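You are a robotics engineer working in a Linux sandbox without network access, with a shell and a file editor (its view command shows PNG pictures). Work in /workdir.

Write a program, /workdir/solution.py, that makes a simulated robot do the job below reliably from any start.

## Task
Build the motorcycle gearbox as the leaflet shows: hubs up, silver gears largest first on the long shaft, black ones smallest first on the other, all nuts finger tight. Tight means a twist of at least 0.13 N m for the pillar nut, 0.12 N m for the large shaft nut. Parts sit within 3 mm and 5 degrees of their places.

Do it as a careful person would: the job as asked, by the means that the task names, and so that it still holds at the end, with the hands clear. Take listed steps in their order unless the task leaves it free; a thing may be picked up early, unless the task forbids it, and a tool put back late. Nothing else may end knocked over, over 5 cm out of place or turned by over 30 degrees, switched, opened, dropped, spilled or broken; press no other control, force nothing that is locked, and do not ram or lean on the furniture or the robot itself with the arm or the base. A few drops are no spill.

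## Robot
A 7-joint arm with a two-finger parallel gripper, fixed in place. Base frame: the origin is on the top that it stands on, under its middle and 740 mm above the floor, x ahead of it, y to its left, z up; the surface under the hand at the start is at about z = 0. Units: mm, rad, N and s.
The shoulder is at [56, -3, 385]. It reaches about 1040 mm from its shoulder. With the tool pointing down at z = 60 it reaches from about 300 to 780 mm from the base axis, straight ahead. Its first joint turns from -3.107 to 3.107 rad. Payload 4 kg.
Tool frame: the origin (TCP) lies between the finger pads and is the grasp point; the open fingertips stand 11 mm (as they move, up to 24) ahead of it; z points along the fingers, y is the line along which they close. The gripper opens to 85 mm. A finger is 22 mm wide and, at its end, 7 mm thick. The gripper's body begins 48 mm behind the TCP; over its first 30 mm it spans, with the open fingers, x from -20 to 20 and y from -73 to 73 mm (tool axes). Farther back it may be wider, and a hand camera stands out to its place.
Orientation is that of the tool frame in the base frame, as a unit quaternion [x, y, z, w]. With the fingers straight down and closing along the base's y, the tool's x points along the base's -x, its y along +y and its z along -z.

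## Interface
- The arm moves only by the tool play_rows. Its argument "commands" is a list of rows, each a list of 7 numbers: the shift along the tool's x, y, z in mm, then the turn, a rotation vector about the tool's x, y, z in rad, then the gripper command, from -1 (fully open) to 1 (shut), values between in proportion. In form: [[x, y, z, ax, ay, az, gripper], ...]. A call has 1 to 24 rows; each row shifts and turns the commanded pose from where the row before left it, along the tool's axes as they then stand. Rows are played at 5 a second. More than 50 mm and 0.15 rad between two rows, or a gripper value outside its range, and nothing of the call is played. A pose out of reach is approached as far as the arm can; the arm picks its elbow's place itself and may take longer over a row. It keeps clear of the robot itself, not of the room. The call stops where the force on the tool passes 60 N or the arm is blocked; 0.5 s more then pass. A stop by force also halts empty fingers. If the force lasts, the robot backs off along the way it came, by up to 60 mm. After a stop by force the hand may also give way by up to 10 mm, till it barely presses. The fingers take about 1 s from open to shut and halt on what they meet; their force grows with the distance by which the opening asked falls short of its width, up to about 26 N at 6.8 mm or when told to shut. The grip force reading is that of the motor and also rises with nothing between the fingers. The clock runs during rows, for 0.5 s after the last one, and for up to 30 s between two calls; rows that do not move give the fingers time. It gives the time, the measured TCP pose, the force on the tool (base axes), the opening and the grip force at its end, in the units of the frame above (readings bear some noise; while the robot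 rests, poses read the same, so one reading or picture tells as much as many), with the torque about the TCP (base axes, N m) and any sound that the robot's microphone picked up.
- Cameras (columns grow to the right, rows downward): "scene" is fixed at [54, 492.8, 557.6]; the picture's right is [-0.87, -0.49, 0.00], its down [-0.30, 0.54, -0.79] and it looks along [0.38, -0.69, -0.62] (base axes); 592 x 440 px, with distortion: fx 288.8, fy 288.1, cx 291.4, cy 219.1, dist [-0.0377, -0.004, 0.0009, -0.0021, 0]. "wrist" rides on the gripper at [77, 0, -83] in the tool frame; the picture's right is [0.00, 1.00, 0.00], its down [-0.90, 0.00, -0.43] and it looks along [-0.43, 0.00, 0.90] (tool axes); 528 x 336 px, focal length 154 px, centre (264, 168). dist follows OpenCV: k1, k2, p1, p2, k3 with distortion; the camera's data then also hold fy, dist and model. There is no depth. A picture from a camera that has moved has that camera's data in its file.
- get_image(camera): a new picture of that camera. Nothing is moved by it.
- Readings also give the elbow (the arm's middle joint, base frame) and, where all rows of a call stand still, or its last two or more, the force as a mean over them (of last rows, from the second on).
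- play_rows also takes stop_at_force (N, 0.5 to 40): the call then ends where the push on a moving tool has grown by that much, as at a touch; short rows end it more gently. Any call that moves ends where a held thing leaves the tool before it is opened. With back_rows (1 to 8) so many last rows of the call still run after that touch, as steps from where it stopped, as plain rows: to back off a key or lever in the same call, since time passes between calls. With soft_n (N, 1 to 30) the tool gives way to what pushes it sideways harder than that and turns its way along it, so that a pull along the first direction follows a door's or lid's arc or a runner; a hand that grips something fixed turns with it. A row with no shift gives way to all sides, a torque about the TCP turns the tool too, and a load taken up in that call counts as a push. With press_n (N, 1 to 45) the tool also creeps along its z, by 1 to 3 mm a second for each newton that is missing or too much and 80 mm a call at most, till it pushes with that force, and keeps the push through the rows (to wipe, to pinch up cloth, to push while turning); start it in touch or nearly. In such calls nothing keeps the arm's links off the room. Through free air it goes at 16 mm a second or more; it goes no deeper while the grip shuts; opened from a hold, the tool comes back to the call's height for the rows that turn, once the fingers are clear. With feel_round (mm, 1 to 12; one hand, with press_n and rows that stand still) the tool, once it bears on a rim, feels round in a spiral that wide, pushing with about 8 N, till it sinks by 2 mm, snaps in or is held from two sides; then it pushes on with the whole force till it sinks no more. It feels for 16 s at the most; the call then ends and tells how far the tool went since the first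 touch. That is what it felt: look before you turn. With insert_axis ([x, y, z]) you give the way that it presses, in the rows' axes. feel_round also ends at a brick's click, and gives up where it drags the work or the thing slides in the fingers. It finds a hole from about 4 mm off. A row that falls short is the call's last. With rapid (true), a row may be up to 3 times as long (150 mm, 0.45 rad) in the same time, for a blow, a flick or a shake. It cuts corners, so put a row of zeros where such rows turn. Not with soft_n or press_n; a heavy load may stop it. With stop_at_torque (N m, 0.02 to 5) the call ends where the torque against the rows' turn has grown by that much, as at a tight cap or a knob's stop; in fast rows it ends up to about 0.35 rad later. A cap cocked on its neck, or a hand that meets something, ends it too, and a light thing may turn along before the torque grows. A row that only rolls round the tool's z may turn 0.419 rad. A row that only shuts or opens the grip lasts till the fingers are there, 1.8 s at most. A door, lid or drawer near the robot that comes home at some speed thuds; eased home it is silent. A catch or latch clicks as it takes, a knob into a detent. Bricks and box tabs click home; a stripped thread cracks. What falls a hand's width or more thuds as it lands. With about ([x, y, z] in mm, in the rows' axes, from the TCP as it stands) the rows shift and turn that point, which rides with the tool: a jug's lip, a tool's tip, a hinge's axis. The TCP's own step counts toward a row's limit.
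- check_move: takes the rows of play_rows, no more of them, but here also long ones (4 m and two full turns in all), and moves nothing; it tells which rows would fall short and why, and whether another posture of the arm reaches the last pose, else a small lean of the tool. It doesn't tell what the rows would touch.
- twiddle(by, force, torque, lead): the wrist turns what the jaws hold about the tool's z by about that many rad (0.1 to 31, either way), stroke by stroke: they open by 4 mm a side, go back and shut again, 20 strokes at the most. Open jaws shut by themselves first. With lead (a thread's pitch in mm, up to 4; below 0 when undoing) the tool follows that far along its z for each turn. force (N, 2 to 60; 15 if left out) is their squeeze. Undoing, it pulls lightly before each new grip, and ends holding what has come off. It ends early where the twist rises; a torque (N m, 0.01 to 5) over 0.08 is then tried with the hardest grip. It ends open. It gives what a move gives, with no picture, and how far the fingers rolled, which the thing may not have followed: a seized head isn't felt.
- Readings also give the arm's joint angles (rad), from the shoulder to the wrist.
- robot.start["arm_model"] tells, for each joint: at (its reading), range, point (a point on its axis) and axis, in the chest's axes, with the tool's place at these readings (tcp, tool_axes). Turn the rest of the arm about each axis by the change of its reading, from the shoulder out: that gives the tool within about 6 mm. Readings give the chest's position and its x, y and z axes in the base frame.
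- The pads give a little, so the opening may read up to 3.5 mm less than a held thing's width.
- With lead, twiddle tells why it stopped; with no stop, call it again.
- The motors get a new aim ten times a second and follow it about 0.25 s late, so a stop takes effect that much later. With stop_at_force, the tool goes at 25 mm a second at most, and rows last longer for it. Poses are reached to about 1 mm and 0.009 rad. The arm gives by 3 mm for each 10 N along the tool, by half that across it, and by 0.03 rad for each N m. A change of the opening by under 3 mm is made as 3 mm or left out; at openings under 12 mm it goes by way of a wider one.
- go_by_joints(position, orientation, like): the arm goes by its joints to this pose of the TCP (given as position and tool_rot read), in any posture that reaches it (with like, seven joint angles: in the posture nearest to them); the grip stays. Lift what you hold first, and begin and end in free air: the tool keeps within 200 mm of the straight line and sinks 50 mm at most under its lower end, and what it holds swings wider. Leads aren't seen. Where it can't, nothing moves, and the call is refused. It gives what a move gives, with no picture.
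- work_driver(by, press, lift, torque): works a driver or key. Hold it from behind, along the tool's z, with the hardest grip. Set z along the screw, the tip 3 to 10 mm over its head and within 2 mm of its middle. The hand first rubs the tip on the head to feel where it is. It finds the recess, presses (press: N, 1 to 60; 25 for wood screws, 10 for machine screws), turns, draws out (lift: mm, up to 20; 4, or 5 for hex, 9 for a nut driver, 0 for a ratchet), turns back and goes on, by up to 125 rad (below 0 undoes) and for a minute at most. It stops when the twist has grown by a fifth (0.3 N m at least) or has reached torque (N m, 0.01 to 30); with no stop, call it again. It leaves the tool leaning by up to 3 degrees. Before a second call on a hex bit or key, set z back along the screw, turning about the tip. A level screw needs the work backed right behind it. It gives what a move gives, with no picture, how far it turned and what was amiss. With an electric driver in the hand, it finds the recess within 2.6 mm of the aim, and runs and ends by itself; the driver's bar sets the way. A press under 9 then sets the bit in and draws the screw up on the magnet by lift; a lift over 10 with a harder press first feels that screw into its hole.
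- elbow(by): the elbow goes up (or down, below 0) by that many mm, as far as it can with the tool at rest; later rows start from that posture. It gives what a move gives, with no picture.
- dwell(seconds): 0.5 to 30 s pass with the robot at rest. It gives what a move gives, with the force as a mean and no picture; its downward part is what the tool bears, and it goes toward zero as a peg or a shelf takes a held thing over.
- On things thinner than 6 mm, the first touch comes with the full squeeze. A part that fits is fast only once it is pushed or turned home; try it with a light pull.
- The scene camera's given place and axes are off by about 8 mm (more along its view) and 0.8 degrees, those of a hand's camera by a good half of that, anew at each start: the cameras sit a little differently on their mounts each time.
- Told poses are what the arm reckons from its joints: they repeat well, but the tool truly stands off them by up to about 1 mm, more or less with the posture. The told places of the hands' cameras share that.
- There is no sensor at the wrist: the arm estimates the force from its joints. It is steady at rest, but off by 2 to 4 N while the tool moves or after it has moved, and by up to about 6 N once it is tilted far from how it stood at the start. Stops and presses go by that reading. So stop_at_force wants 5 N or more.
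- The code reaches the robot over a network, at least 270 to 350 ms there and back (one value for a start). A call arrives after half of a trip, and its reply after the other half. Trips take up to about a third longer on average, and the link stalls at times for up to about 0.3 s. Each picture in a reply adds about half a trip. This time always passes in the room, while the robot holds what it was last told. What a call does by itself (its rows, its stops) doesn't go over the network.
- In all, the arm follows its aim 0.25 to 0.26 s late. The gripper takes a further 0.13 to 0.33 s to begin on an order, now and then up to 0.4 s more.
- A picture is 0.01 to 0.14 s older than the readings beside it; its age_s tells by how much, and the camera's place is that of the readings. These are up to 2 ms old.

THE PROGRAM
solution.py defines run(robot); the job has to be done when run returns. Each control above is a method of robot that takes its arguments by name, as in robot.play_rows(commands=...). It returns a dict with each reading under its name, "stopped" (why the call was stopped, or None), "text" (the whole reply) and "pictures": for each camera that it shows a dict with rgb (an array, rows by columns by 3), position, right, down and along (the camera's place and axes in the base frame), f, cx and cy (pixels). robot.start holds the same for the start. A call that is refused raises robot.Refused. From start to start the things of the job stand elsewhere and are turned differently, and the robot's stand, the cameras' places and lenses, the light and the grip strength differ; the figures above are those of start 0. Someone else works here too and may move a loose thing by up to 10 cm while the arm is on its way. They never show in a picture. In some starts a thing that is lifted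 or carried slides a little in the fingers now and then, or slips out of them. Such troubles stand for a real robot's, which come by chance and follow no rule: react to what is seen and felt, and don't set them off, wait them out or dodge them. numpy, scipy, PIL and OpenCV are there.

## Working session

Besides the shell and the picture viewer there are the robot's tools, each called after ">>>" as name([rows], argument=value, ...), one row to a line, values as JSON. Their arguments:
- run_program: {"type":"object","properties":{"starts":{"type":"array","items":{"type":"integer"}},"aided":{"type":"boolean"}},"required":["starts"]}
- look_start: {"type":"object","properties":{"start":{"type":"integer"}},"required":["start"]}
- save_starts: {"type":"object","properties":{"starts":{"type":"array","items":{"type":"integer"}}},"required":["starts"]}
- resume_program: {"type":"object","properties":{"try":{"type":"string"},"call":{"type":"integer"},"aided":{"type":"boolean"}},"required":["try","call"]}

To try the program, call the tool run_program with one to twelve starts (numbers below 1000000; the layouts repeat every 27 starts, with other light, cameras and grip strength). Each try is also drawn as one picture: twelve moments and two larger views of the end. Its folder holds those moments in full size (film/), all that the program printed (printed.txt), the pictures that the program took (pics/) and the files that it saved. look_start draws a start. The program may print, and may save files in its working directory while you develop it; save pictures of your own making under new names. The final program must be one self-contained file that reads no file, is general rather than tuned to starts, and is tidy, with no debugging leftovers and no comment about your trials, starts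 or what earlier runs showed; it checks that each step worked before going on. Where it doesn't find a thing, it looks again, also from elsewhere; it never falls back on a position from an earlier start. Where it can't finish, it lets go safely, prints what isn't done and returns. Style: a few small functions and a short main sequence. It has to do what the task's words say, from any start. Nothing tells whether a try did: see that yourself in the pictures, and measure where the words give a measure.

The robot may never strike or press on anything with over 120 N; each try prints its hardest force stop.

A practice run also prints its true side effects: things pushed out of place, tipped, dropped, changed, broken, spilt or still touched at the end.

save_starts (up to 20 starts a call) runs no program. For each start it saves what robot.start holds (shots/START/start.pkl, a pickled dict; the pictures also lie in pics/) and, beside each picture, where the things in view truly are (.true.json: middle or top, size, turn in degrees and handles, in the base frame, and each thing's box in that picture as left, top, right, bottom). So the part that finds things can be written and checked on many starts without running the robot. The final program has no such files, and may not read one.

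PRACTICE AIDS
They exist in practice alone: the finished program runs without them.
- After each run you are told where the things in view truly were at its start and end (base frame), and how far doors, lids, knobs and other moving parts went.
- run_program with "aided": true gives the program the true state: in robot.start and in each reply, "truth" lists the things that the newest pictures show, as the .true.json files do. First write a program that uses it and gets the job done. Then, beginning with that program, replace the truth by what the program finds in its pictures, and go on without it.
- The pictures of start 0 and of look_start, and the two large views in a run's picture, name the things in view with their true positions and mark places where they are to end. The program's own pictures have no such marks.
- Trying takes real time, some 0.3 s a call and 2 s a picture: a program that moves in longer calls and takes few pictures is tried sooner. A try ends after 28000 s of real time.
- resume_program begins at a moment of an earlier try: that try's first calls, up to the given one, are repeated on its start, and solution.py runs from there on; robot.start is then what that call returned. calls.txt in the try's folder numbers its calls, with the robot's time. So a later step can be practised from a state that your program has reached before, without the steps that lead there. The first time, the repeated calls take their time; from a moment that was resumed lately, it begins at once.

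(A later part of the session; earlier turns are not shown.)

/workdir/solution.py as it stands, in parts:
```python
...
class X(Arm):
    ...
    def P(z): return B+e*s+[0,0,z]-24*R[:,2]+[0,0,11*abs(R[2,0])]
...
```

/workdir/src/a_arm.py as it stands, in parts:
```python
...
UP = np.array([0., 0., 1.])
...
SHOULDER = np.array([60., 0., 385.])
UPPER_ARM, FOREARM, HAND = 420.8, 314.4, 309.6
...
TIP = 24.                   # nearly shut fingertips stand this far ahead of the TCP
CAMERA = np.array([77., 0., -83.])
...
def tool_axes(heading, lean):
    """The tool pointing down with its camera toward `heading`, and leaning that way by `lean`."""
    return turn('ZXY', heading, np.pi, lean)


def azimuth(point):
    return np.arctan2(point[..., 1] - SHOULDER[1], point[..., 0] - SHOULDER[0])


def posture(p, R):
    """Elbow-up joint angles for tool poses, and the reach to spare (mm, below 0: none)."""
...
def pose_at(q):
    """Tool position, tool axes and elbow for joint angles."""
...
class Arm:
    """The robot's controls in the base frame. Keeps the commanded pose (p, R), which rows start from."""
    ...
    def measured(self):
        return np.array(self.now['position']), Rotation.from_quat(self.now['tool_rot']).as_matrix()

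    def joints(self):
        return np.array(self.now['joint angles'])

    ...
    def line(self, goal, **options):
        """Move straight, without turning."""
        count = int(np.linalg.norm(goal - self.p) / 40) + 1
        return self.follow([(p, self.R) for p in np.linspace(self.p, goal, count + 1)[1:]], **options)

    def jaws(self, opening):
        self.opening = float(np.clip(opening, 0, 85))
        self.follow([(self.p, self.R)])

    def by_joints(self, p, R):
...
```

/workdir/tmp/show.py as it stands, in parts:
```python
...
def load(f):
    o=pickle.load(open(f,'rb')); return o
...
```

```bash
cd /workdir; cat > src/b_view.py <<'E'

# ---------------------------------------------------------------- pictures

class View:
    """A picture with its camera, and which of its pixels show the green bench."""

    def __init__(self, picture):
        self.f = picture['f']
        self.K = np.array([[self.f, 0, picture['cx'] - .5], [0, picture.get('fy', self.f), picture['cy'] - .5], [0, 0, 1]])
        self.rgb = picture['rgb'].astype('f4')
        if 'dist' in picture:
            self.rgb = cv2.undistort(self.rgb, self.K, np.array(picture['dist'], float))
        self.told = np.array(picture['position']), np.array([picture['right'], picture['down'], picture['along']]).T
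        self.origin, self.axes = self.told
        log = np.log(cv2.GaussianBlur(self.rgb, (0, 0), .8) + 4)
        a, b = log[..., 1] - log[..., 0], log[..., 1] - log[..., 2]
        some = (a > .06) & (b > .08)
        a0, b0 = np.median(a[some]), np.median(b[some])
        self.bench = (a > a0 * .5) & (b > b0 * .5) & (b < b0 * 1.7)
        self.red = a < -.5

    def project(self, points):
        pixels = (points - self.origin) @ self.axes @ self.K.T
        return pixels[..., :2] / pixels[..., 2:]

    def ground(self, pixels, z=0.):
        """Where the rays through these pixels meet the level z."""
        rays = (pixels - self.K[:2, 2]) / self.K.diagonal()[:2] @ self.axes[:, :2].T + self.axes[:, 2]
        return self.origin + rays * (z - self.origin[2]) / np.minimum(rays[..., 2:], -1e-3)

    def flatten(self, image, z, corner, cell, shape):
        """The image as it falls on the level z; rows run along x, columns along y."""
        grid = np.c_[[0, cell, 0], [cell, 0, 0], np.r_[corner, z] - self.origin]
        return cv2.warpPerspective(image, self.K @ self.axes.T @ grid, shape[::-1],
                                   flags=cv2.INTER_LINEAR | cv2.WARP_INVERSE_MAP)

    def near_bench(self, reach):
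        """The bench pixels that lie within this distance of the camera."""
        pixels = np.dstack(np.indices(self.bench.shape)[::-1])
        return self.bench & (np.linalg.norm(self.ground(pixels) - self.origin, axis=-1) < reach)

E
cat > src/d_space.py <<'E'

# ---------------------------------------------------------------- keeping clear

def tip_ahead(opening):
    return np.interp(opening, [26, 45, 62, 85], [TIP, 21.8, 18.3, 11])


def hand_boxes(shut, wide):
    """The hand, with the jaws anywhere between two openings, as rounded boxes (low, high, radius; mirrored in y)."""
    tip, inner, outer = tip_ahead(shut), shut / 2, wide / 2
    return [((-11, inner, tip - 38), (11, outer + 7, tip), 0),
            ((-16, inner + 2, -80), (16, min(outer + 29, 71), tip - 40), 3),
            ((-18, -40, -80), (18, 40, -50), 2),
            ((-14, -14, -325), (14, 14, -105), 32),
            ((-57, -20, -120), (-33, 20, -80), 4),
            ((66, -15, -115), (100, 15, -80), 6),
            ((35, -46, -162), (80, 46, -140), 6)]


def clearance(balls, boxes, p, R, elbow):
    """For each pose, the least gap from the hand and forearm to the bench and the balls (x, y, z, radius)."""
    spread = np.linalg.norm(p - p.mean(0), axis=1).max()
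    balls = balls[np.linalg.norm(balls[:, :3] - p.mean(0), axis=1) < spread + 500]
    gaps = []
    for p, R, elbow in zip(p, R, elbow):
        local = (balls[:, :3] - p) @ R
        wrist, fore = np.array([0, 0, -HAND]), (elbow - p) @ R + [0, 0, HAND]
        along = np.clip((local - wrist) @ fore / FOREARM ** 2, 0, 1)
        gap = np.min(np.linalg.norm(local - wrist - along[:, None] * fore, axis=1) - balls[:, 3] - 55, initial=99)
        local[:, 1] = abs(local[:, 1])
        near = (abs(local[:, 0]) < 170) & (local[:, 1] < 130) & (local[:, 2] < 130)
        local, radii = local[near], balls[near, 3]
        for index, (low, high, radius) in enumerate(boxes):
            outside = np.maximum(low - local, local - high)
            distance = np.linalg.norm(np.maximum(outside, 0), axis=1) + np.minimum(outside.max(1), 0)
            gap = np.min(distance - radii - radius, initial=gap)
            if index:
                gap = min(gap, p[2] + np.minimum(R[2] * low, R[2] * high).sum() - radius)
        gaps.append(gap)
    return np.array(gaps)


class Space:
    """The room over the bench: a cell counts as solid until the bench has been seen through it."""
    CELL, CORNER, SHAPE = 8., np.array([-700., -1000.]), (226, 251)
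    LEVELS = np.arange(4., 280., CELL)

    def __init__(self):
        self.solid = np.ones((len(self.LEVELS), *self.SHAPE), bool)
        self.places = self.CORNER + self.CELL * np.dstack(np.indices(self.SHAPE))

    def carve(self, view):
        bench = cv2.erode(view.near_bench(900).astype('u1'), np.ones((5, 5)), borderValue=0)
        for solid, z in zip(self.solid, self.LEVELS[self.LEVELS < view.origin[2] - 30]):
            solid &= view.flatten(bench, z, self.CORNER, self.CELL, self.SHAPE) == 0

    def forget(self, centre, radius):
        """Empty the cells round a thing whose shape is known."""
        self.solid[:, np.linalg.norm(self.places - centre[:2], axis=-1) < radius] = False

    def balls(self):
        """The surface of whatever stands on the bench, overhanging by 45 degrees at most."""
        solid = self.solid.copy()
        for below, layer in zip(solid, solid[1:]):
            layer &= ndimage.maximum_filter(below, 3)
        inner = ndimage.binary_erosion(solid, border_value=1)
        inner[-1] = False
        level, row, column = np.nonzero(solid & ~inner)
        return np.c_[self.places[row, column], self.LEVELS[level], np.full(len(level), 3.)]

E
cat > tmp/collect.py <<'E'

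class Hand(Arm):
    def __init__(self, robot):
        super().__init__(robot); self.space=Space(); self.extra=np.zeros((0,4)); self.views=[]
    def obstacles(self): return np.vstack([self.space.balls(), self.extra])
    def look(self):
        o=self.robot.get_image(camera='wrist'); v=View(o['pictures']['wrist']); self.space.carve(v); self.truth=o.get('truth'); 
        self.views.append(dict(pic=o['pictures']['wrist'],truth=o.get('truth'),tag=self.tag,p=self.measured()[0],q=self.joints())); return v
    def travel(self, p, R):
        balls, boxes = self.obstacles(), hand_boxes(0, self.opening)
        start, goal, routes = self.joints(), posture(p, R)[0], []
        for rise in (None, 30, 80, 140, 200):
            stops = [start, goal]
            if rise:
                level = min(max(self.p[2], p[2]) + rise, 380)
                stops[1:1] = [posture(np.r_[P[:2], level], A)[0] for P, A in ((self.p, self.R), (p, R)) if P[2] < level - 20]
            path = np.vstack([np.linspace(a, b, 14) for a, b in zip(stops, stops[1:])])
            gaps = clearance(balls, boxes, *pose_at(path))
            routes.append((gaps.min(), len(routes), stops))
            if gaps.min() > min(30, gaps[0] - 4, gaps[-1] - 4): break
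        gap, n, stops = max(routes, key=lambda r: r[0])
        t=self.now['clock']
        for a, b in zip(stops, stops[1:]):
            for q in np.linspace(a, b, int(abs(a[0] - b[0])) + 2)[1:]:
                if not self.by_joints(*pose_at(q)[:2]): print('  FAILED', q.round(2), self.now['text'][-300:], file=LOG); return False
        print(f'  travel n={n} gap={gap:.0f} t={self.now["clock"]-t:.1f} dq={(goal-start).round(1)} err={(self.joints()-goal).round(2)}', file=LOG, flush=True)
        return True
    def look_at(self, target, distances, swivel=0):
        heading, lean, distance = (a.ravel() for a in np.meshgrid(azimuth(target) + swivel + np.radians(np.arange(-90, 91, 30)), np.radians([-30, -20, -10, 0, 15, 30, 45, 60]), distances))
        R = tool_axes(heading, lean)
        angle = np.clip(lean, -.14, .26)
        ray = (R @ np.stack([-np.sin(angle), 0 * angle, np.cos(angle)], -1)[..., None])[..., 0]
        p = target - distance[:, None] * ray - R @ CAMERA
        q, spare = posture(p, R)
        cost = 10 * abs(lean) + 30 * abs(lean - angle) + 3 * abs(heading - azimuth(target) - swivel) + distance / 20 + 2 * abs(q[:, 4])
        balls, boxes = self.obstacles(), hand_boxes(0, self.opening)
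        for i in np.argsort(cost):
            if spare[i] > 0 and clearance(balls, boxes, *pose_at(q[i:i+1]))[0] > 15:
                print(f'look {self.tag} {target.round()} head={np.degrees(heading[i]-azimuth(target)):.0f} lean={np.degrees(lean[i]):.0f} d={distance[i]}', file=LOG)
                return self.look() if self.travel(p[i], R[i]) else None
        print('NO LOOK', self.tag, target, file=LOG)
import pickle, time
def run(robot):
    global LOG; LOG=open('log.txt','w')
    h=Hand(robot); scene=View(robot.start['pictures']['scene']); S=h.space
    flat=lambda m: scene.flatten(m.astype('u1'),0,S.CORNER,S.CELL,S.SHAPE)
    green=flat(scene.near_bench(1500)); area=cv2.morphologyEx(green,cv2.MORPH_OPEN,np.ones((3,3))); 
    lab,n=ndimage.label(area); area=ndimage.binary_fill_holes(lab==np.bincount(lab[lab>0]).argmax())
    red=cv2.dilate(flat(scene.red),np.ones((3,3)))&area; lab,n=ndimage.label(red); base=np.r_[S.places[lab==np.bincount(lab[lab>0]).argmax()].mean(0),0] if n else None
    cells=S.places[ndimage.binary_erosion(area,iterations=5)]; cells=cells[np.linalg.norm(cells-SHOULDER[:2],axis=1)<980]
    cv2.setRNGSeed(0); spots=cv2.kmeans(cells.astype('f4'),int(len(cells)*64/230**2)+1,None,(3,30,1),3,cv2.KMEANS_PP_CENTERS)[2]
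    spots=np.c_[spots,np.zeros(len(spots))]; spots=spots[np.argsort(azimuth(spots))]
    if abs(azimuth(spots[-1])-azimuth(h.p))<abs(azimuth(spots[0])-azimuth(h.p)): spots=spots[::-1]
    print('base',base,len(spots),file=LOG); h.tag='start'; h.jaws(0); h.line(np.r_[h.p[:2],max(h.p[2],340)]); h.look()
    h.tag='survey'
    for s in spots: h.look_at(s,[420,450,480])
    T={(t['name'],tuple(t['centre'])):t for v in h.views for t in v['truth']+robot.start['truth']}
    if base is None: base=np.r_[np.mean([t['centre'] for t in T.values()],0)[:2],0]
    h.extra=np.array([[*t['centre'][:2],z,12] for t in T.values() for z in np.arange(0,t['foot_top_z'][1],10)]+[[*base[:2],60,85]]); h.tag='base'
    u=base-SHOULDER*[1,1,0]; u/=np.linalg.norm(u); w=np.cross(UP,u)
    for off,sw,d in ((-w*100,-1.6,330),(0*u,-1.6,280),(u*70,0,300),(-u*70,0,330),(0*u,1.6,280),(w*100,1.6,330)): h.look_at(base+off,[d,d+40,d+80,450],sw)
    for t in sorted(T.values(),key=lambda t:azimuth(np.array(t['centre']))):
        h.tag=(t['name'],t['centre']); h.look_at(np.r_[t['centre'][:2],0.],[190,230,280,340,420])
    pickle.dump(dict(views=h.views,scene=robot.start['pictures']['scene'],truth=list(T.values()),base=base),open('data.pkl','wb'))
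    print('clock',h.now['clock'],'cpu',time.process_time())
E
cat src/a_arm.py src/b_view.py src/d_space.py tmp/collect.py > solution.py; python - <<'E'
import pickle,re
src=open('/workdir/solution.py').read(); exec(src)
import sys; sys.path.insert(0,'/workdir/tmp'); from show import grid
ims=[]
for s in range(27):
    o=pickle.load(open(f'/workdir/shots/{s}/start.pkl','rb')); scene=View(o['pictures']['scene']); S=Space()
    flat=lambda m: scene.flatten(m.astype('u1'),0,S.CORNER,S.CELL,S.SHAPE)
    green=flat(scene.near_bench(1500)); area=cv2.morphologyEx(green,cv2.MORPH_OPEN,np.ones((3,3))); 
    lab,n=ndimage.label(area); area=ndimage.binary_fill_holes(lab==np.bincount(lab[lab>0]).argmax())
    red=cv2.dilate(flat(scene.red),np.ones((3,3)))&area; lab,n=ndimage.label(red); base=np.r_[S.places[lab==np.bincount(lab[lab>0]).argmax()].mean(0),0] if n else None
    cells=S.places[ndimage.binary_erosion(area,iterations=5)]; cells=cells[np.linalg.norm(cells-SHOULDER[:2],axis=1)<980]
    spots=cv2.kmeans(cells.astype('f4'),int(len(cells)*64/230**2)+1,None,(3,30,1),3,cv2.KMEANS_PP_CENTERS)[2]
    im=flat(scene.rgb[...,::-1]); im[area,1]+=60
    for c in spots: cv2.circle(im,tuple(((c-S.CORNER)/8).astype(int)[::-1].tolist()),3,(255,0,255),-1)
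    if base is not None: cv2.circle(im,tuple(((base[:2]-S.CORNER)/8).astype(int)[::-1].tolist()),4,(0,255,255),-1)
    ims.append(im[::-1,::-1])
cv2.imwrite('/workdir/tmp/a.png',grid(ims,7))
E
```

```text
(no output)
```

View /workdir/tmp/a.png

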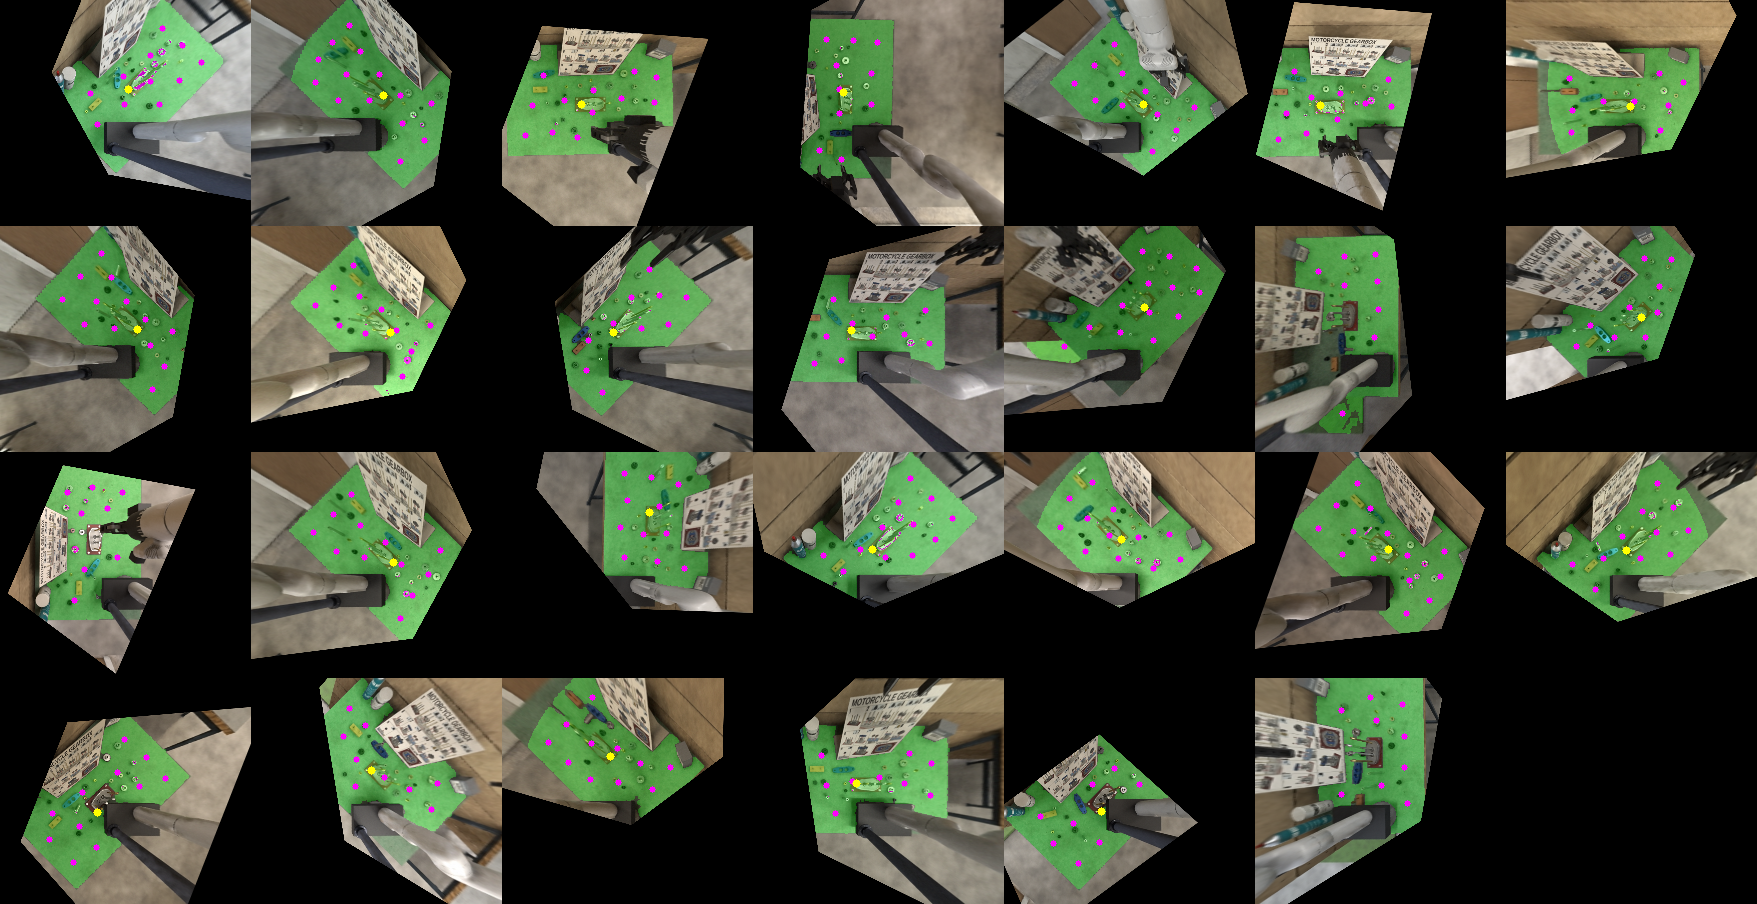

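```bash
cd /workdir; python - <<'E'
s=open('tmp/collect.py').read()
s=s[:s.index('def run(robot)')]+'''
def survey(h):
    S=h.space; votes=np.zeros(S.SHAPE); close=np.zeros(S.SHAPE,bool); red=np.zeros(S.SHAPE); tried=np.zeros(S.SHAPE,bool)
    rows,cols=np.indices((336,528)); free=~((rows>178)&(abs(cols-264)<rows-133))
    r=np.linalg.norm(S.places-SHOULDER[:2],axis=-1); v=h.look()
    for n in range(20):
        if v is not None:
            flat=lambda m: v.flatten(m.astype('u1'),0,S.CORNER,S.CELL,S.SHAPE)>0
            d=np.linalg.norm(S.places-v.origin[:2],axis=-1); seen=flat(free)&(d<650)&((np.dstack([S.places,0*r])-v.origin)@v.axes[:,2]>0)
            votes+=seen*np.where(flat(v.bench),1,-1)/(d+100); close|=seen&(d<270); red+=seen&flat(v.red)
        bench=ndimage.binary_closing(ndimage.binary_opening(votes>0),iterations=8)
        lab,_=ndimage.label(bench); bench=lab==np.bincount(lab[lab>0]).argmax()
        inner=ndimage.distance_transform_edt(bench)*8
        gain=ndimage.gaussian_filter(((inner>40)&~close&(r<1000))*1.,12)*(inner>110)*(r<900)*(r>200)*~tried
        if gain.max()<.06: break
        far=np.linalg.norm(S.places-h.p[:2],axis=-1)
        spot=S.places.reshape(-1,2)[np.argmax(gain/(1+far/400))]; tried|=np.linalg.norm(S.places-spot,axis=-1)<100
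        v=h.look_at(np.r_[spot,0],[420,450,480])
    red=ndimage.gaussian_filter((red>1)*(inner>60)*1.,10); return np.r_[S.places.reshape(-1,2)[red.argmax()],0]
def run(robot):
    global LOG; LOG=open('log.txt','w')
    h=Hand(robot); h.tag='survey'; h.jaws(0); h.line(np.r_[h.p[:2],max(h.p[2],340)]); base=survey(h)
    print('base',base,h.now['clock'],file=LOG)
    T={(t['name'],tuple(t['centre'])):t for v in h.views for t in v['truth']+robot.start['truth']}
    h.extra=np.array([[*t['centre'][:2],z,12] for t in T.values() for z in np.arange(0,t['foot_top_z'][1],10)]+[[*base[:2],60,85]]); h.tag='base'
    u=base-SHOULDER*[1,1,0]; u/=np.linalg.norm(u); w=np.cross(UP,u)
    for off,sw,d in ((-w*100,-1.6,330),(0*u,-1.6,280),(u*70,0,300),(-u*70,0,330),(0*u,1.6,280),(w*100,1.6,330)): h.look_at(base+off,[d,d+40,d+80,450],sw)
    for t in sorted(T.values(),key=lambda t:azimuth(np.array(t['centre']))):
        h.tag=(t['name'],t['centre']); h.look_at(np.r_[t['centre'][:2],0.],[190,230,280,340,420])
    pickle.dump(dict(views=h.views,scene=robot.start['pictures']['scene'],truth=list(T.values()),base=base),open('data.pkl','wb'))
    print('clock',h.now['clock'],'cpu',time.process_time())
'''
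open('tmp/collect.py','w').write(s)
E
cat src/a_arm.py src/b_view.py src/d_space.py tmp/collect.py > solution.py
```

```text
(no output)
```

>>> run_program(starts=[103,112,122], aided=true)

```text
start 103: the program ran to its end; ended at 135 s after 56 calls; force stops 0; side effects: none; picture: runs/013_start103/film.png
truly, at the start (base frame, mm): largest silver gear middle [278.0, -458.0, 9.0], turned 41.0 degrees; smallest black gear middle [629.0, 47.0, 9.0], turned -114.0 degrees; large silver gear middle [27.0, -208.0, 9.0], turned 132.0 degrees; small black gear middle [327.0, 241.0, 9.0], turned -88.0 degrees; small silver gear middle [83.0, -421.0, 9.0], turned 130.0 degrees; large black gear middle [714.0, 81.0, 9.0], turned 64.0 degrees; smallest silver gear middle [226.0, -258.0, 9.0], turned -44.0 degrees; largest black gear middle [508.0, 109.0, 9.0], turned 124.0 degrees; pillar sleeve middle [552.0, 1.0, 50.0], turned -3.0 degrees; red shaft bearing middle [345.0, -173.0, 5.0], turned -4.0 degrees; pillar sleeve middle [397.0, -23.0, 44.0], turned -56.0 degrees; red shaft bearing middle [303.0, -286.0, 5.0], turned -131.0 degrees; bearing bridge middle [524.0, -36.0, 6.0], turned 42.0 degrees; front sprocket middle [174.0, -173.0, 8.0], turned 66.0 degrees; pillar nut middle [337.0, 117.0, 6.0], turned -87.0 degrees; pillar nut middle [119.0, -262.0, 6.0], turned -71.0 degrees
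truly, at the end (base frame, mm): largest silver gear middle [278.0, -458.0, 9.0], turned 41.0 degrees; smallest black gear middle [629.0, 47.0, 9.0], turned -114.0 degrees; large silver gear middle [27.0, -208.0, 9.0], turned 132.0 degrees; small black gear middle [327.0, 241.0, 9.0], turned -88.0 degrees; small silver gear middle [83.0, -421.0, 9.0], turned 130.0 degrees; large black gear middle [714.0, 81.0, 9.0], turned 64.0 degrees; smallest silver gear middle [226.0, -258.0, 9.0], turned -44.0 degrees; largest black gear middle [508.0, 109.0, 9.0], turned 124.0 degrees; pillar sleeve middle [552.0, 1.0, 50.0], turned -3.0 degrees; red shaft bearing middle [345.0, -173.0, 5.0], turned -4.0 degrees; pillar sleeve middle [397.0, -23.0, 44.0], turned -56.0 degrees; red shaft bearing middle [303.0, -286.0, 5.0], turned -131.0 degrees; bearing bridge middle [524.0, -36.0, 6.0], turned 42.0 degrees; front sprocket middle [174.0, -173.0, 8.0], turned 66.0 degrees; pillar nut middle [337.0, 117.0, 6.0], turned -87.0 degrees; pillar nut middle [119.0, -262.0, 6.0], turned -71.0 degrees
refused: it found no way there; nothing moved
refused: it found no way there; nothing moved
refused: it found no way there; nothing moved
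clock 134.3 cpu 6.908870989

start 112: the program ran to its end; ended at 161 s after 71 calls; force stops 0; side effects: none; picture: runs/013_start112/film.png
truly, at the start (base frame, mm): largest silver gear middle [298.0, -302.0, 9.0], turned -55.0 degrees; smallest black gear middle [171.0, 13.0, 9.0], turned 88.0 degrees; large silver gear middle [162.0, -216.0, 9.0], turned 42.0 degrees; small black gear middle [790.0, 210.0, 9.0], turned 123.0 degrees; small silver gear middle [306.0, -466.0, 9.0], turned -30.0 degrees; large black gear middle [452.0, -84.0, 9.0], turned 42.0 degrees; smallest silver gear middle [333.0, -201.0, 9.0], turned -160.0 degrees; largest black gear middle [445.0, 150.0, 9.0], turned 5.0 degrees; pillar sleeve middle [513.0, 188.0, 38.0], turned -169.0 degrees; red shaft bearing middle [152.0, -401.0, 5.0], turned -76.0 degrees; pillar sleeve middle [576.0, 198.0, 38.0], turned -36.0 degrees; red shaft bearing middle [148.0, -478.0, 5.0], turned 111.0 degrees; bearing bridge middle [269.0, 156.0, 6.0], turned 134.0 degrees; front sprocket middle [-2.0, -360.0, 8.0], turned -61.0 degrees; pillar nut middle [682.0, 60.0, 6.0], turned 126.0 degrees; pillar nut middle [279.0, -227.0, 6.0], turned -109.0 degrees
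truly, at the end (base frame, mm): largest silver gear middle [298.0, -302.0, 9.0], turned -55.0 degrees; smallest black gear middle [171.0, 13.0, 9.0], turned 88.0 degrees; large silver gear middle [162.0, -216.0, 9.0], turned 42.0 degrees; small black gear middle [790.0, 210.0, 9.0], turned 123.0 degrees; small silver gear middle [306.0, -466.0, 9.0], turned -30.0 degrees; large black gear middle [452.0, -84.0, 9.0], turned 42.0 degrees; smallest silver gear middle [333.0, -201.0, 9.0], turned -160.0 degrees; largest black gear middle [445.0, 150.0, 9.0], turned 5.0 degrees; pillar sleeve middle [513.0, 188.0, 38.0], turned -169.0 degrees; red shaft bearing middle [152.0, -401.0, 5.0], turned -76.0 degrees; pillar sleeve middle [576.0, 198.0, 38.0], turned -36.0 degrees; red shaft bearing middle [148.0, -478.0, 5.0], turned 111.0 degrees; bearing bridge middle [269.0, 156.0, 6.0], turned 134.0 degrees; front sprocket middle [-2.0, -360.0, 8.0], turned -61.0 degrees; pillar nut middle [279.0, -227.0, 6.0], turned -109.0 degrees; large shaft nut middle [51.0, -172.0, 6.0], turned 113.0 degrees
refused: it found no way there; nothing moved
refused: it found no way there; nothing moved
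refused: it found no way there; nothing moved
clock 160.0 cpu 6.818995062

start 122: the program ran to its end; ended at 157 s after 81 calls; force stops 0; side effects: none; picture: runs/013_start122/film.png
truly, at the start (base frame, mm): largest silver gear middle [321.0, 402.0, 9.0], turned 100.0 degrees; smallest black gear middle [31.0, 537.0, 9.0], turned -20.0 degrees; large silver gear middle [652.0, 476.0, 9.0], turned 153.0 degrees; small black gear middle [65.0, 477.0, 9.0], turned 38.0 degrees; small silver gear middle [458.0, 349.0, 9.0], turned -15.0 degrees; large black gear middle [-107.0, 442.0, 9.0], turned 160.0 degrees; smallest silver gear middle [706.0, 320.0, 9.0], turned -44.0 degrees; largest black gear middle [259.0, 126.0, 9.0], turned 60.0 degrees; pillar sleeve middle [123.0, 273.0, 50.0], turned -68.0 degrees; red shaft bearing middle [470.0, 421.0, 5.0], turned 34.0 degrees; pillar sleeve middle [-21.0, 249.0, 38.0], turned -102.0 degrees; red shaft bearing middle [714.0, 118.0, 5.0], turned 0.0 degrees; bearing bridge middle [173.0, 260.0, 6.0], turned 145.0 degrees; front sprocket middle [806.0, 452.0, 8.0], turned 35.0 degrees; pillar nut middle [119.0, 433.0, 6.0], turned 4.0 degrees; pillar nut middle [792.0, 173.0, 6.0], turned 89.0 degrees
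truly, at the end (base frame, mm): largest silver gear middle [321.0, 402.0, 9.0], turned 100.0 degrees; smallest black gear middle [31.0, 537.0, 9.0], turned -20.0 degrees; large silver gear middle [652.0, 476.0, 9.0], turned 153.0 degrees; small black gear middle [65.0, 477.0, 9.0], turned 38.0 degrees; small silver gear middle [458.0, 349.0, 9.0], turned -15.0 degrees; large black gear middle [-107.0, 442.0, 9.0], turned 160.0 degrees; smallest silver gear middle [706.0, 320.0, 9.0], turned -44.0 degrees; largest black gear middle [259.0, 126.0, 9.0], turned 60.0 degrees; pillar sleeve middle [123.0, 273.0, 50.0], turned -68.0 degrees; red shaft bearing middle [470.0, 421.0, 5.0], turned 34.0 degrees; pillar sleeve middle [-21.0, 249.0, 38.0], turned -102.0 degrees; red shaft bearing middle [714.0, 118.0, 5.0], turned 0.0 degrees; bearing bridge middle [173.0, 260.0, 6.0], turned 145.0 degrees; front sprocket middle [806.0, 452.0, 8.0], turned 35.0 degrees; pillar nut middle [119.0, 433.0, 6.0], turned 4.0 degrees; pillar nut middle [792.0, 173.0, 6.0], turned 89.0 degrees
refused: it found no way there; nothing moved
refused: it found no way there; nothing moved
refused: it found no way there; nothing moved
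refused: it found no way there; nothing moved
refused: it found no way there; nothing moved
refused: it found no way there; nothing moved
refused: it found no way there; nothing moved
refused: it found no way there; nothing moved
refused: it found no way there; nothing moved
clock 154.4 cpu 8.412567899
```

```bash
cd /workdir; cut -c1-210 runs/013_start103/log.txt | grep -v "^chest\|^joints allow\|^elbow\|^grip\|^moment\|^force"; grep -B1 -A6 FAILED runs/013_start122/log.txt | grep "look\|FAILED\|joint angles" | cut -c1-120
```

```text
look survey [572. 168.   0.] head=0 lean=0 d=420
  travel n=0 gap=32 t=8.7 dq=[ 0.4 -0.1 -0.6  0.1  0.3 -0.1  2.4] err=[-0.02  0.   -0.02 -0.    0.01  0.   -0.  ]
look survey [444. 456.   0.] head=0 lean=0 d=420
  travel n=0 gap=34 t=3.2 dq=[ 0.6  0.1  0.  -0.2 -0.   0.1  0. ] err=[-0.01  0.   -0.02 -0.    0.02  0.   -0.01]
look survey [804. 208.   0.] head=0 lean=15 d=450
  travel n=0 gap=34 t=4.2 dq=[-0.6  0.3  0.  -0.6 -0.   0.   0. ] err=[ 0.    0.    0.01 -0.01 -0.01  0.01  0.01]
look survey [364. 200.   0.] head=0 lean=0 d=420
  travel n=0 gap=34 t=5.9 dq=[ 0.3 -0.8 -0.   1.4  0.  -0.3 -0. ] err=[-0.1  0.  -0.1 -0.   0.   0.  -0. ]
base [ -700. -1000.     0.] 25.0
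NO LOOK base [-779.61621941 -939.49167325    0.        ]
NO LOOK base [ -700. -1000.     0.]
NO LOOK base [ -742.35582873 -1055.73135359     0.        ]
NO LOOK base [-657.64417127 -944.26864641    0.        ]
NO LOOK base [ -700. -1000.     0.]
NO LOOK base [ -620.38378059 -1060.50832675     0.        ]
look ('large silver gear', [27.0, -208.0, 9.0]) [  27. -208.    0.] head=0 lean=0 d=420
  FAILED [-0.99 -0.23 -0.03  2.27  0.    1.11 -0.  ] 095, -0.001, 0.003]
joint angles: [-0.176, -0.094, 0.014, 2.161, 0.009, 1.077, -0.005]
look ('small silver gear', [83.0, -421.0, 9.0]) [  83. -421.    0.] head=0 lean=0 d=420
  travel n=0 gap=34 t=6.2 dq=[-1.3  0.3 -0.  -0.2 -0.  -0.   0. ] err=[ 0.01  0.    0.02  0.   -0.01 -0.    0.01]
look ('pillar nut', [119.0, -262.0, 6.0]) [ 119. -262.    0.] head=0 lean=0 d=420
  FAILED [-1.35 -0.2  -0.    2.27  0.    1.07  0.  ] 88, 0.001, -0.001]
joint angles: [-1.508, 0.168, 0.019, 1.913, -0.007, 1.059, 0.012]
look ('largest silver gear', [278.0, -458.0, 9.0]) [ 278. -458.    0.] head=0 lean=0 d=420
  travel n=0 gap=34 t=3.9 dq=[ 0.4  0.2 -0.  -0.3  0.   0.1 -0. ] err=[ 0.01  0.    0.02  0.   -0.01 -0.    0.01]
look ('smallest silver gear', [226.0, -258.0, 9.0]) [ 226. -258.    0.] head=0 lean=0 d=420
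  travel n=0 gap=34 t=3.4 dq=[ 0.1 -0.5 -0.   0.5  0.  -0.1 -0. ] err=[-0.04 -0.   -0.03  0.   -0.   -0.    0.01]
look ('front sprocket', [174.0, -173.0, 8.0]) [ 174. -173.    0.] head=0 lean=0 d=420
  FAILED [-0.99 -0.38 -0.    2.37  0.    1.15 -0.  ] .48, 0.002, 0.001]
joint angles: [-1.035, -0.105, -0.026, 2.197, -0.003, 1.044, 0.01]
look ('red shaft bearing', [303.0, -286.0, 5.0]) [ 303. -286.    0.] head=30 lean=0 d=190
  travel n=1 gap=25 t=9.2 dq=[ 0.   0.7  0.   0.1  0.  -0.8  0.6] err=[ 0.01  0.    0.01 -0.   -0.03  0.    0.03]
look ('red shaft bearing', [345.0, -173.0, 5.0]) [ 345. -173.    0.] head=-90 lean=0 d=190
  travel n=3 gap=22 t=14.1 dq=[ 0.7  0.  -0.  -0.1  0.   0.1 -2.5] err=[-0.02  0.   -0.02 -0.    0.04  0.   -0.03]
look ('bearing bridge', [524.0, -36.0, 6.0]) [524. -36.   0.] head=0 lean=0 d=190
  travel n=3 gap=22 t=11.8 dq=[ 0.3  0.   0.  -0.1 -0.   0.1  1.8] err=[-0.01  0.   -0.   -0.    0.    0.    0.  ]
look ('pillar sleeve', [397.0, -23.0, 44.0]) [397. -23.   0.] head=90 lean=0 d=190
  travel n=1 gap=22 t=9.6 dq=[-0.2 -0.   0.   0.1 -0.  -0.1  1.8] err=[-0.  0.  0. -0.  0.  0.  0.]
look ('pillar sleeve', [552.0, 1.0, 50.0]) [552.   1.   0.] head=0 lean=0 d=190
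  travel n=1 gap=36 t=9.5 dq=[ 0.3  0.1  0.  -0.2 -0.   0.2 -1.8] err=[ 0.    0.    0.01 -0.   -0.01  0.    0.02]
look ('smallest black gear', [629.0, 47.0, 9.0]) [629.  47.   0.] head=-30 lean=15 d=190
  travel n=0 gap=-3 t=5.6 dq=[ 0.2  0.1 -0.  -0.2  0.5 -0.1 -1.2] err=[-0.    0.    0.   -0.01 -0.01  0.01  0.02]
look ('large black gear', [714.0, 81.0, 9.0]) [714.  81.   0.] head=0 lean=0 d=420
  travel n=0 gap=-21 t=5.7 dq=[-0.1 -0.1  0.  -0.8 -0.5  1.1  1.1] err=[-0.01 -0.   -0.    0.    0.   -0.    0.  ]
look ('largest black gear', [508.0, 109.0, 9.0]) [508. 109.   0.] head=0 lean=0 d=190
  travel n=0 gap=42 t=4.5 dq=[ 0.1 -0.   0.   1.  -0.  -1.  -0. ] err=[-0.   -0.   -0.    0.    0.01 -0.   -0.01]
look ('pillar nut', [337.0, 117.0, 6.0]) [337. 117.   0.] head=90 lean=15 d=230
  travel n=2 gap=16 t=12.4 dq=[-0.3 -0.1  0.   0.2 -0.6  0.1  2.5] err=[-0.01 -0.   -0.02  0.    0.02 -0.01 -0.02]
look ('small black gear', [327.0, 241.0, 9.0]) [327. 241.   0.] head=90 lean=0 d=190
  travel n=4 gap=1 t=9.6 dq=[ 0.6  0.1  0.  -0.1  0.5 -0.1 -0.7] err=[-0.03  0.   -0.04  0.    0.08 -0.   -0.07]
look survey [-84. 400.   0.] head=0 lean=0 d=420
  FAILED [ 1.92  0.18  0.    1.9   0.    1.06 -0.  ] , 0.514, 0.0, 0.001]
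joint angles: [1.014, 0.14, -0.073, 1.946, 0.014, 1.058, -0.014]
look survey [-52. 496.   0.] head=0 lean=0 d=420
  FAILED [ 1.79  0.36  0.    1.65  0.    1.13 -0.  ] , 0.514, 0.0, 0.001]
joint angles: [1.014, 0.14, -0.073, 1.946, 0.014, 1.058, -0.014]
look survey [-116.  304.    0.] head=0 lean=0 d=420
  FAILED [ 2.1   0.01  0.    2.09  0.    1.04 -0.  ]  0.712, 0.002, 0.002]
joint angles: [1.559, 0.073, -0.03, 2.019, 0.009, 1.047, -0.01]
look survey [ 44. 464.   0.] head=0 lean=0 d=420
  FAILED [ 1.61  0.26  0.    1.79  0.    1.09 -0.  ]  0.779, 0.0, 0.0]
joint angles: [1.639, -0.026, -0.14, 2.126, -0.003, 1.042, 0.009]
look ('pillar nut', [119.0, 433.0, 6.0]) [119. 433.   0.] head=0 lean=0 d=340
  FAILED [ 1.44  0.32  0.    2.01  0.    0.81 -0.  ] 657, 0.001, 0.001]
joint angles: [1.438, 0.269, 0.007, 1.965, -0.002, 0.908, 0.003]
look ('small black gear', [65.0, 477.0, 9.0]) [ 65. 477.   0.] head=0 lean=0 d=420
  FAILED [ 1.56  0.26  0.    1.69  0.    1.2  -0.  ] 4, 0.657, 0.001, 0.001]
joint angles: [1.424, 0.168, -0.007, 1.805, 0.002, 1.168, 0.0]
look ('smallest black gear', [31.0, 537.0, 9.0]) [ 31. 537.   0.] head=0 lean=0 d=420
  FAILED [ 1.62  0.42  0.    1.55  0.    1.17 -0.  ] 4, 0.657, 0.001, 0.001]
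joint angles: [1.424, 0.168, -0.007, 1.805, 0.002, 1.168, 0.0]
look ('pillar sleeve', [-21.0, 249.0, 38.0]) [-21. 249.   0.] head=0 lean=0 d=420
  FAILED [ 1.89 -0.22  0.    2.29  0.    1.08 -0.  ] 4, 0.657, 0.001, 0.001]
joint angles: [1.424, 0.168, -0.007, 1.805, 0.002, 1.168, 0.0]
look ('large black gear', [-107.0, 442.0, 9.0]) [-107.  442.    0.] head=0 lean=0 d=420
  FAILED [ 1.93  0.28  0.    1.77  0.    1.1  -0.  ] 4, 0.657, 0.001, 0.001]
joint angles: [1.424, 0.168, -0.007, 1.805, 0.002, 1.168, 0.0]
```

```bash
cd /workdir; python - <<'E'
import pickle,numpy as np,cv2,sys
sys.path.insert(0,'tmp'); from show import grid
for s in range(30):
    o=pickle.load(open(f'shots/{s}/start.pkl','rb')); print(s,np.round(o['pictures']['scene']['position']).astype(int).tolist(),end=' ')
d=pickle.load(open('runs/013_start122/data.pkl','rb')); d2=pickle.load(open('runs/013_start103/data.pkl','rb'))
print(); print([(i,v['p'].round().tolist()) for i,v in enumerate(d['views'])])
cv2.imwrite('tmp/a.png',grid([v['pic']['rgb'][...,::-1] for v in d2['views'][:5]+d['views'][:7]],3))
E
```

```text
0 [54, 493, 558] 1 [51, -642, 557] 2 [219, 647, 714] 3 [400, 494, 714] 4 [54, -497, 715] 5 [400, 498, 714] 6 [403, -643, 716] 7 [51, -493, 557] 8 [223, -494, 556] 9 [51, 642, 557] 10 [218, 494, 715] 11 [223, -494, 716] 12 [399, -491, 719] 13 [403, -492, 557] 14 [399, 498, 714] 15 [53, -494, 556] 16 [225, 494, 718] 17 [57, 497, 557] 18 [57, -497, 717] 19 [222, -496, 554] 20 [56, 646, 715] 21 [218, 496, 554] 22 [401, 492, 717] 23 [57, -495, 558] 24 [221, 494, 556] 25 [48, 499, 554] 26 [402, -641, 559] 27 [226, 495, 558] 28 [222, -495, 715] 29 [220, 646, 714] 
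[(0, [431.0, 161.0, 400.0]), (1, [447.0, -26.0, 337.0]), (2, [524.0, 317.0, 337.0]), (3, [735.0, 36.0, 337.0]), (4, [691.0, 390.0, 324.0]), (5, [801.0, 183.0, 295.0]), (6, [215.0, 292.0, 337.0]), (7, [5.0, 252.0, 337.0]), (8, [504.0, 244.0, 247.0]), (9, [437.0, 323.0, 237.0]), (10, [470.0, 253.0, 217.0]), (11, [351.0, 179.0, 247.0]), (12, [518.0, 192.0, 197.0]), (13, [478.0, 287.0, 248.0]), (14, [638.0, 105.0, 106.0]), (15, [717.0, 155.0, 106.0]), (16, [637.0, 287.0, 107.0]), (17, [765.0, 378.0, 111.0]), (18, [194.0, 85.0, 337.0]), (19, [664.0, 403.0, 72.0]), (20, [433.0, 276.0, 196.0]), (21, [491.0, 347.0, 256.0]), (22, [279.0, 337.0, 256.0]), (23, [243.0, 229.0, 106.0]), (24, [198.0, 255.0, 107.0])]
```

View /workdir/tmp/a.png

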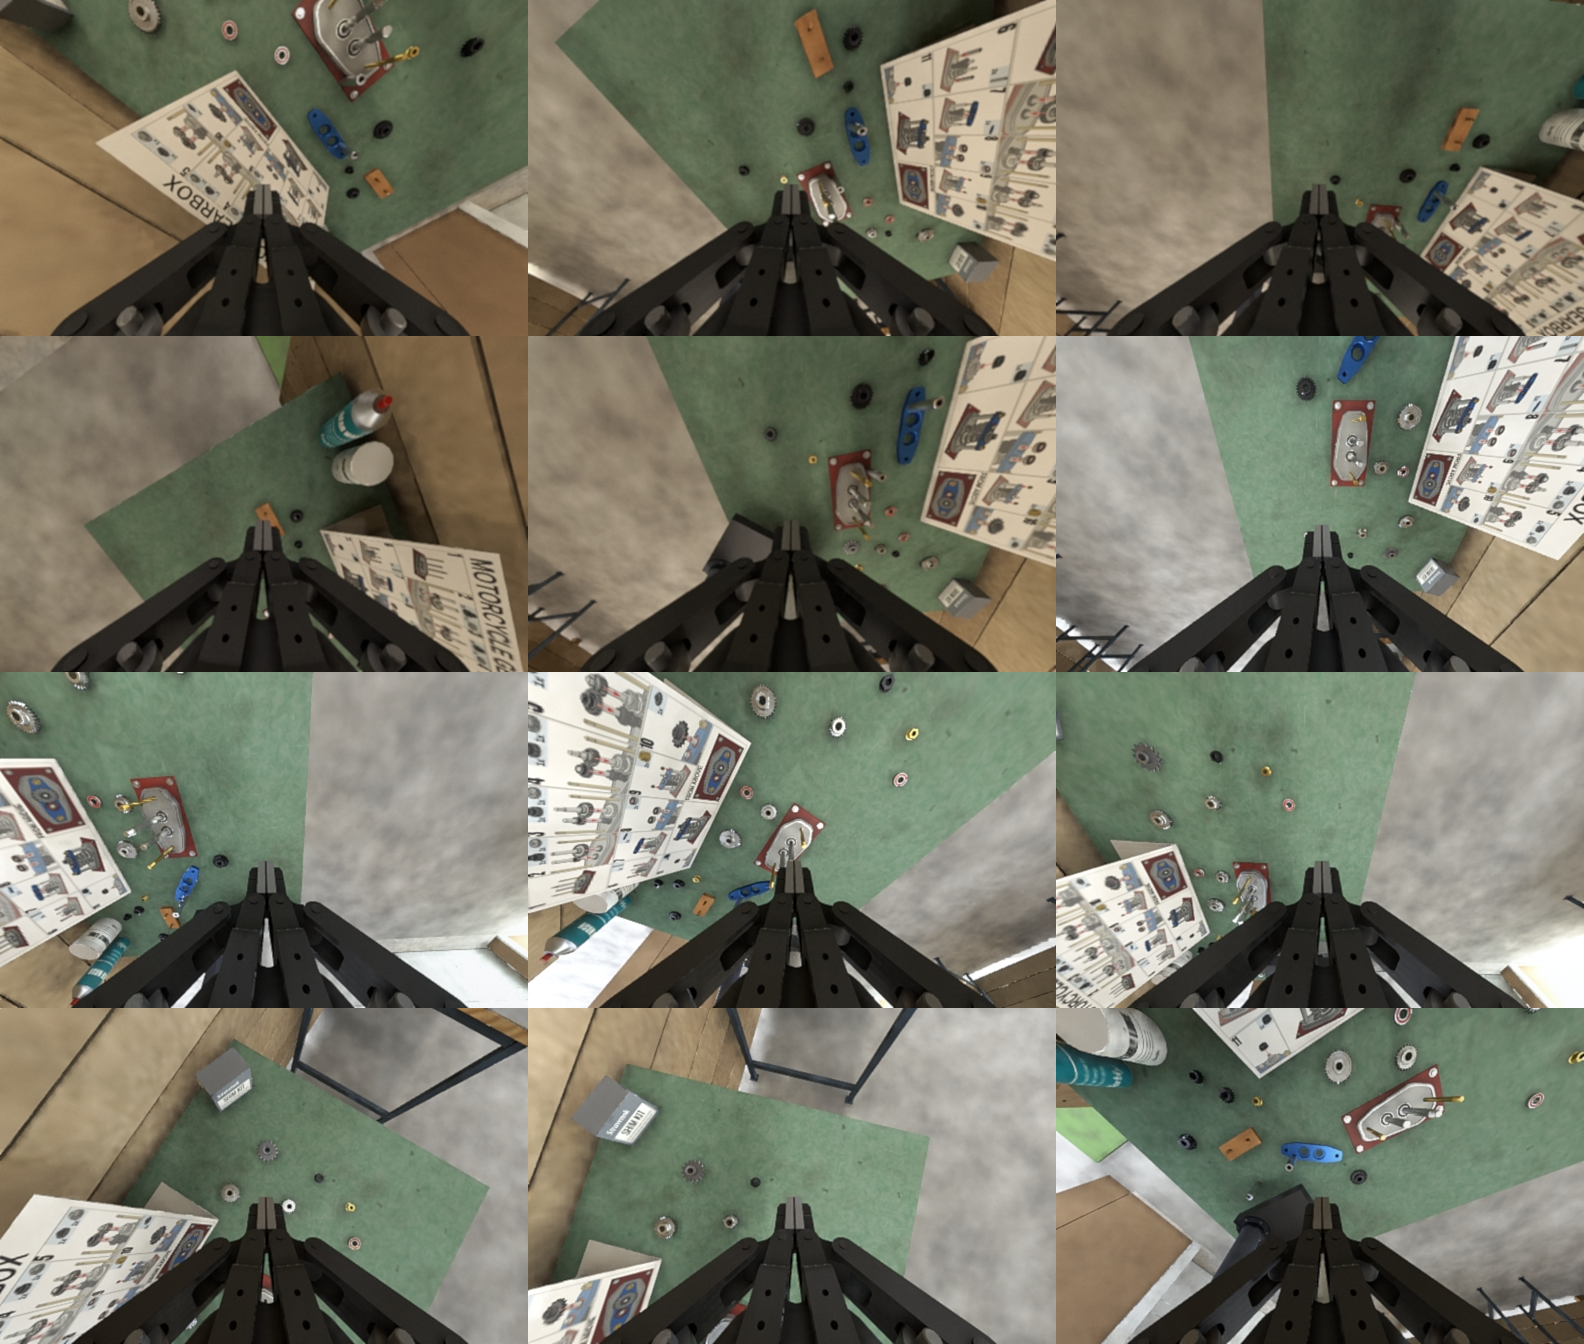

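```bash
cd /workdir; cat src/a_arm.py > solution.py; cat >> solution.py <<'E'
def run(robot):
    a=Arm(robot); c=np.array(robot.start['pictures']['scene']['position']); s=np.sign(c[1])
    for p,h,l in (((480,0,400),s*1.2,.9),((480,s*50,560),s*1.9,1.9),((600,s*50,600),s*2.0,2.0),((450,s*0,750),s*2.0,1.8)):
        print(a.by_joints(np.array(p,float),tool_axes(h,l))); robot.get_image(camera='wrist')
E
```

```text
(no output)
```

>>> run_program(starts=[122,109], aided=true)

```text
start 122: the program ran to its end; ended at 7 s after 8 calls; force stops 0; side effects: none; picture: runs/014_start122/film.png
truly, at the start (base frame, mm): largest silver gear middle [321.0, 402.0, 9.0], turned 100.0 degrees; smallest black gear middle [31.0, 537.0, 9.0], turned -20.0 degrees; large silver gear middle [652.0, 476.0, 9.0], turned 153.0 degrees; small black gear middle [65.0, 477.0, 9.0], turned 38.0 degrees; small silver gear middle [458.0, 349.0, 9.0], turned -15.0 degrees; large black gear middle [-107.0, 442.0, 9.0], turned 160.0 degrees; smallest silver gear middle [706.0, 320.0, 9.0], turned -44.0 degrees; largest black gear middle [259.0, 126.0, 9.0], turned 60.0 degrees; pillar sleeve middle [123.0, 273.0, 50.0], turned -68.0 degrees; red shaft bearing middle [470.0, 421.0, 5.0], turned 34.0 degrees; pillar sleeve middle [-21.0, 249.0, 38.0], turned -102.0 degrees; red shaft bearing middle [714.0, 118.0, 5.0], turned 0.0 degrees; bearing bridge middle [173.0, 260.0, 6.0], turned 145.0 degrees; front sprocket middle [806.0, 452.0, 8.0], turned 35.0 degrees; pillar nut middle [119.0, 433.0, 6.0], turned 4.0 degrees; pillar nut middle [792.0, 173.0, 6.0], turned 89.0 degrees
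truly, at the end (base frame, mm): largest silver gear middle [321.0, 402.0, 9.0], turned 100.0 degrees; smallest black gear middle [31.0, 537.0, 9.0], turned -20.0 degrees; large silver gear middle [652.0, 476.0, 9.0], turned 153.0 degrees; small black gear middle [65.0, 477.0, 9.0], turned 38.0 degrees; small silver gear middle [458.0, 349.0, 9.0], turned -15.0 degrees; large black gear middle [-107.0, 442.0, 9.0], turned 160.0 degrees; smallest silver gear middle [706.0, 320.0, 9.0], turned -44.0 degrees; largest black gear middle [259.0, 126.0, 9.0], turned 60.0 degrees; pillar sleeve middle [123.0, 273.0, 50.0], turned -68.0 degrees; red shaft bearing middle [470.0, 421.0, 5.0], turned 34.0 degrees; pillar sleeve middle [-21.0, 249.0, 38.0], turned -102.0 degrees; red shaft bearing middle [714.0, 118.0, 5.0], turned 0.0 degrees; bearing bridge middle [173.0, 260.0, 6.0], turned 145.0 degrees; front sprocket middle [806.0, 452.0, 8.0], turned 35.0 degrees; pillar nut middle [119.0, 433.0, 6.0], turned 4.0 degrees; pillar nut middle [792.0, 173.0, 6.0], turned 89.0 degrees
True
refused: it found no way there; nothing moved
False
refused: it found no way there; nothing moved
False
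refused: it found no way there; nothing moved
False

start 109: the program ran to its end; ended at 16 s after 8 calls; force stops 0; side effects: none; picture: runs/014_start109/film.png
truly, at the start (base frame, mm): largest silver gear middle [324.0, -270.0, 9.0], turned -103.0 degrees; smallest black gear middle [360.0, -159.0, 9.0], turned 23.0 degrees; large silver gear middle [163.0, -307.0, 9.0], turned 89.0 degrees; small black gear middle [755.0, 52.0, 9.0], turned -89.0 degrees; large black gear middle [469.0, 40.0, 9.0], turned 115.0 degrees; smallest silver gear middle [88.0, -376.0, 9.0], turned -122.0 degrees; largest black gear middle [191.0, 126.0, 9.0], turned 127.0 degrees; pillar sleeve middle [584.0, 194.0, 38.0], turned 64.0 degrees; red shaft bearing middle [434.0, -52.0, 5.0], turned -91.0 degrees; pillar sleeve middle [514.0, 200.0, 38.0], turned 147.0 degrees; red shaft bearing middle [106.0, -237.0, 5.0], turned -74.0 degrees; bearing bridge middle [608.0, 258.0, 6.0], turned -69.0 degrees; front sprocket middle [313.0, -498.0, 8.0], turned 40.0 degrees; pillar nut middle [797.0, 176.0, 6.0], turned -102.0 degrees; pillar nut middle [248.0, -232.0, 6.0], turned 104.0 degrees; large shaft nut middle [213.0, -362.0, 6.0], turned 139.0 degrees
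truly, at the end (base frame, mm): largest silver gear middle [324.0, -270.0, 9.0], turned -103.0 degrees; smallest black gear middle [360.0, -159.0, 9.0], turned 23.0 degrees; large silver gear middle [163.0, -307.0, 9.0], turned 89.0 degrees; small black gear middle [755.0, 52.0, 9.0], turned -89.0 degrees; large black gear middle [469.0, 40.0, 9.0], turned 115.0 degrees; smallest silver gear middle [88.0, -376.0, 9.0], turned -122.0 degrees; largest black gear middle [191.0, 126.0, 9.0], turned 127.0 degrees; pillar sleeve middle [584.0, 194.0, 38.0], turned 64.0 degrees; red shaft bearing middle [434.0, -52.0, 5.0], turned -91.0 degrees; pillar sleeve middle [514.0, 200.0, 38.0], turned 147.0 degrees; red shaft bearing middle [106.0, -237.0, 5.0], turned -74.0 degrees; bearing bridge middle [608.0, 258.0, 6.0], turned -69.0 degrees; front sprocket middle [313.0, -498.0, 8.0], turned 40.0 degrees; pillar nut middle [797.0, 176.0, 6.0], turned -102.0 degrees; pillar nut middle [248.0, -232.0, 6.0], turned 104.0 degrees; large shaft nut middle [213.0, -362.0, 6.0], turned 139.0 degrees
True
refused: it found no way there; nothing moved
False
refused: it found no way there; nothing moved
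False
refused: it found no way there; nothing moved
False
```

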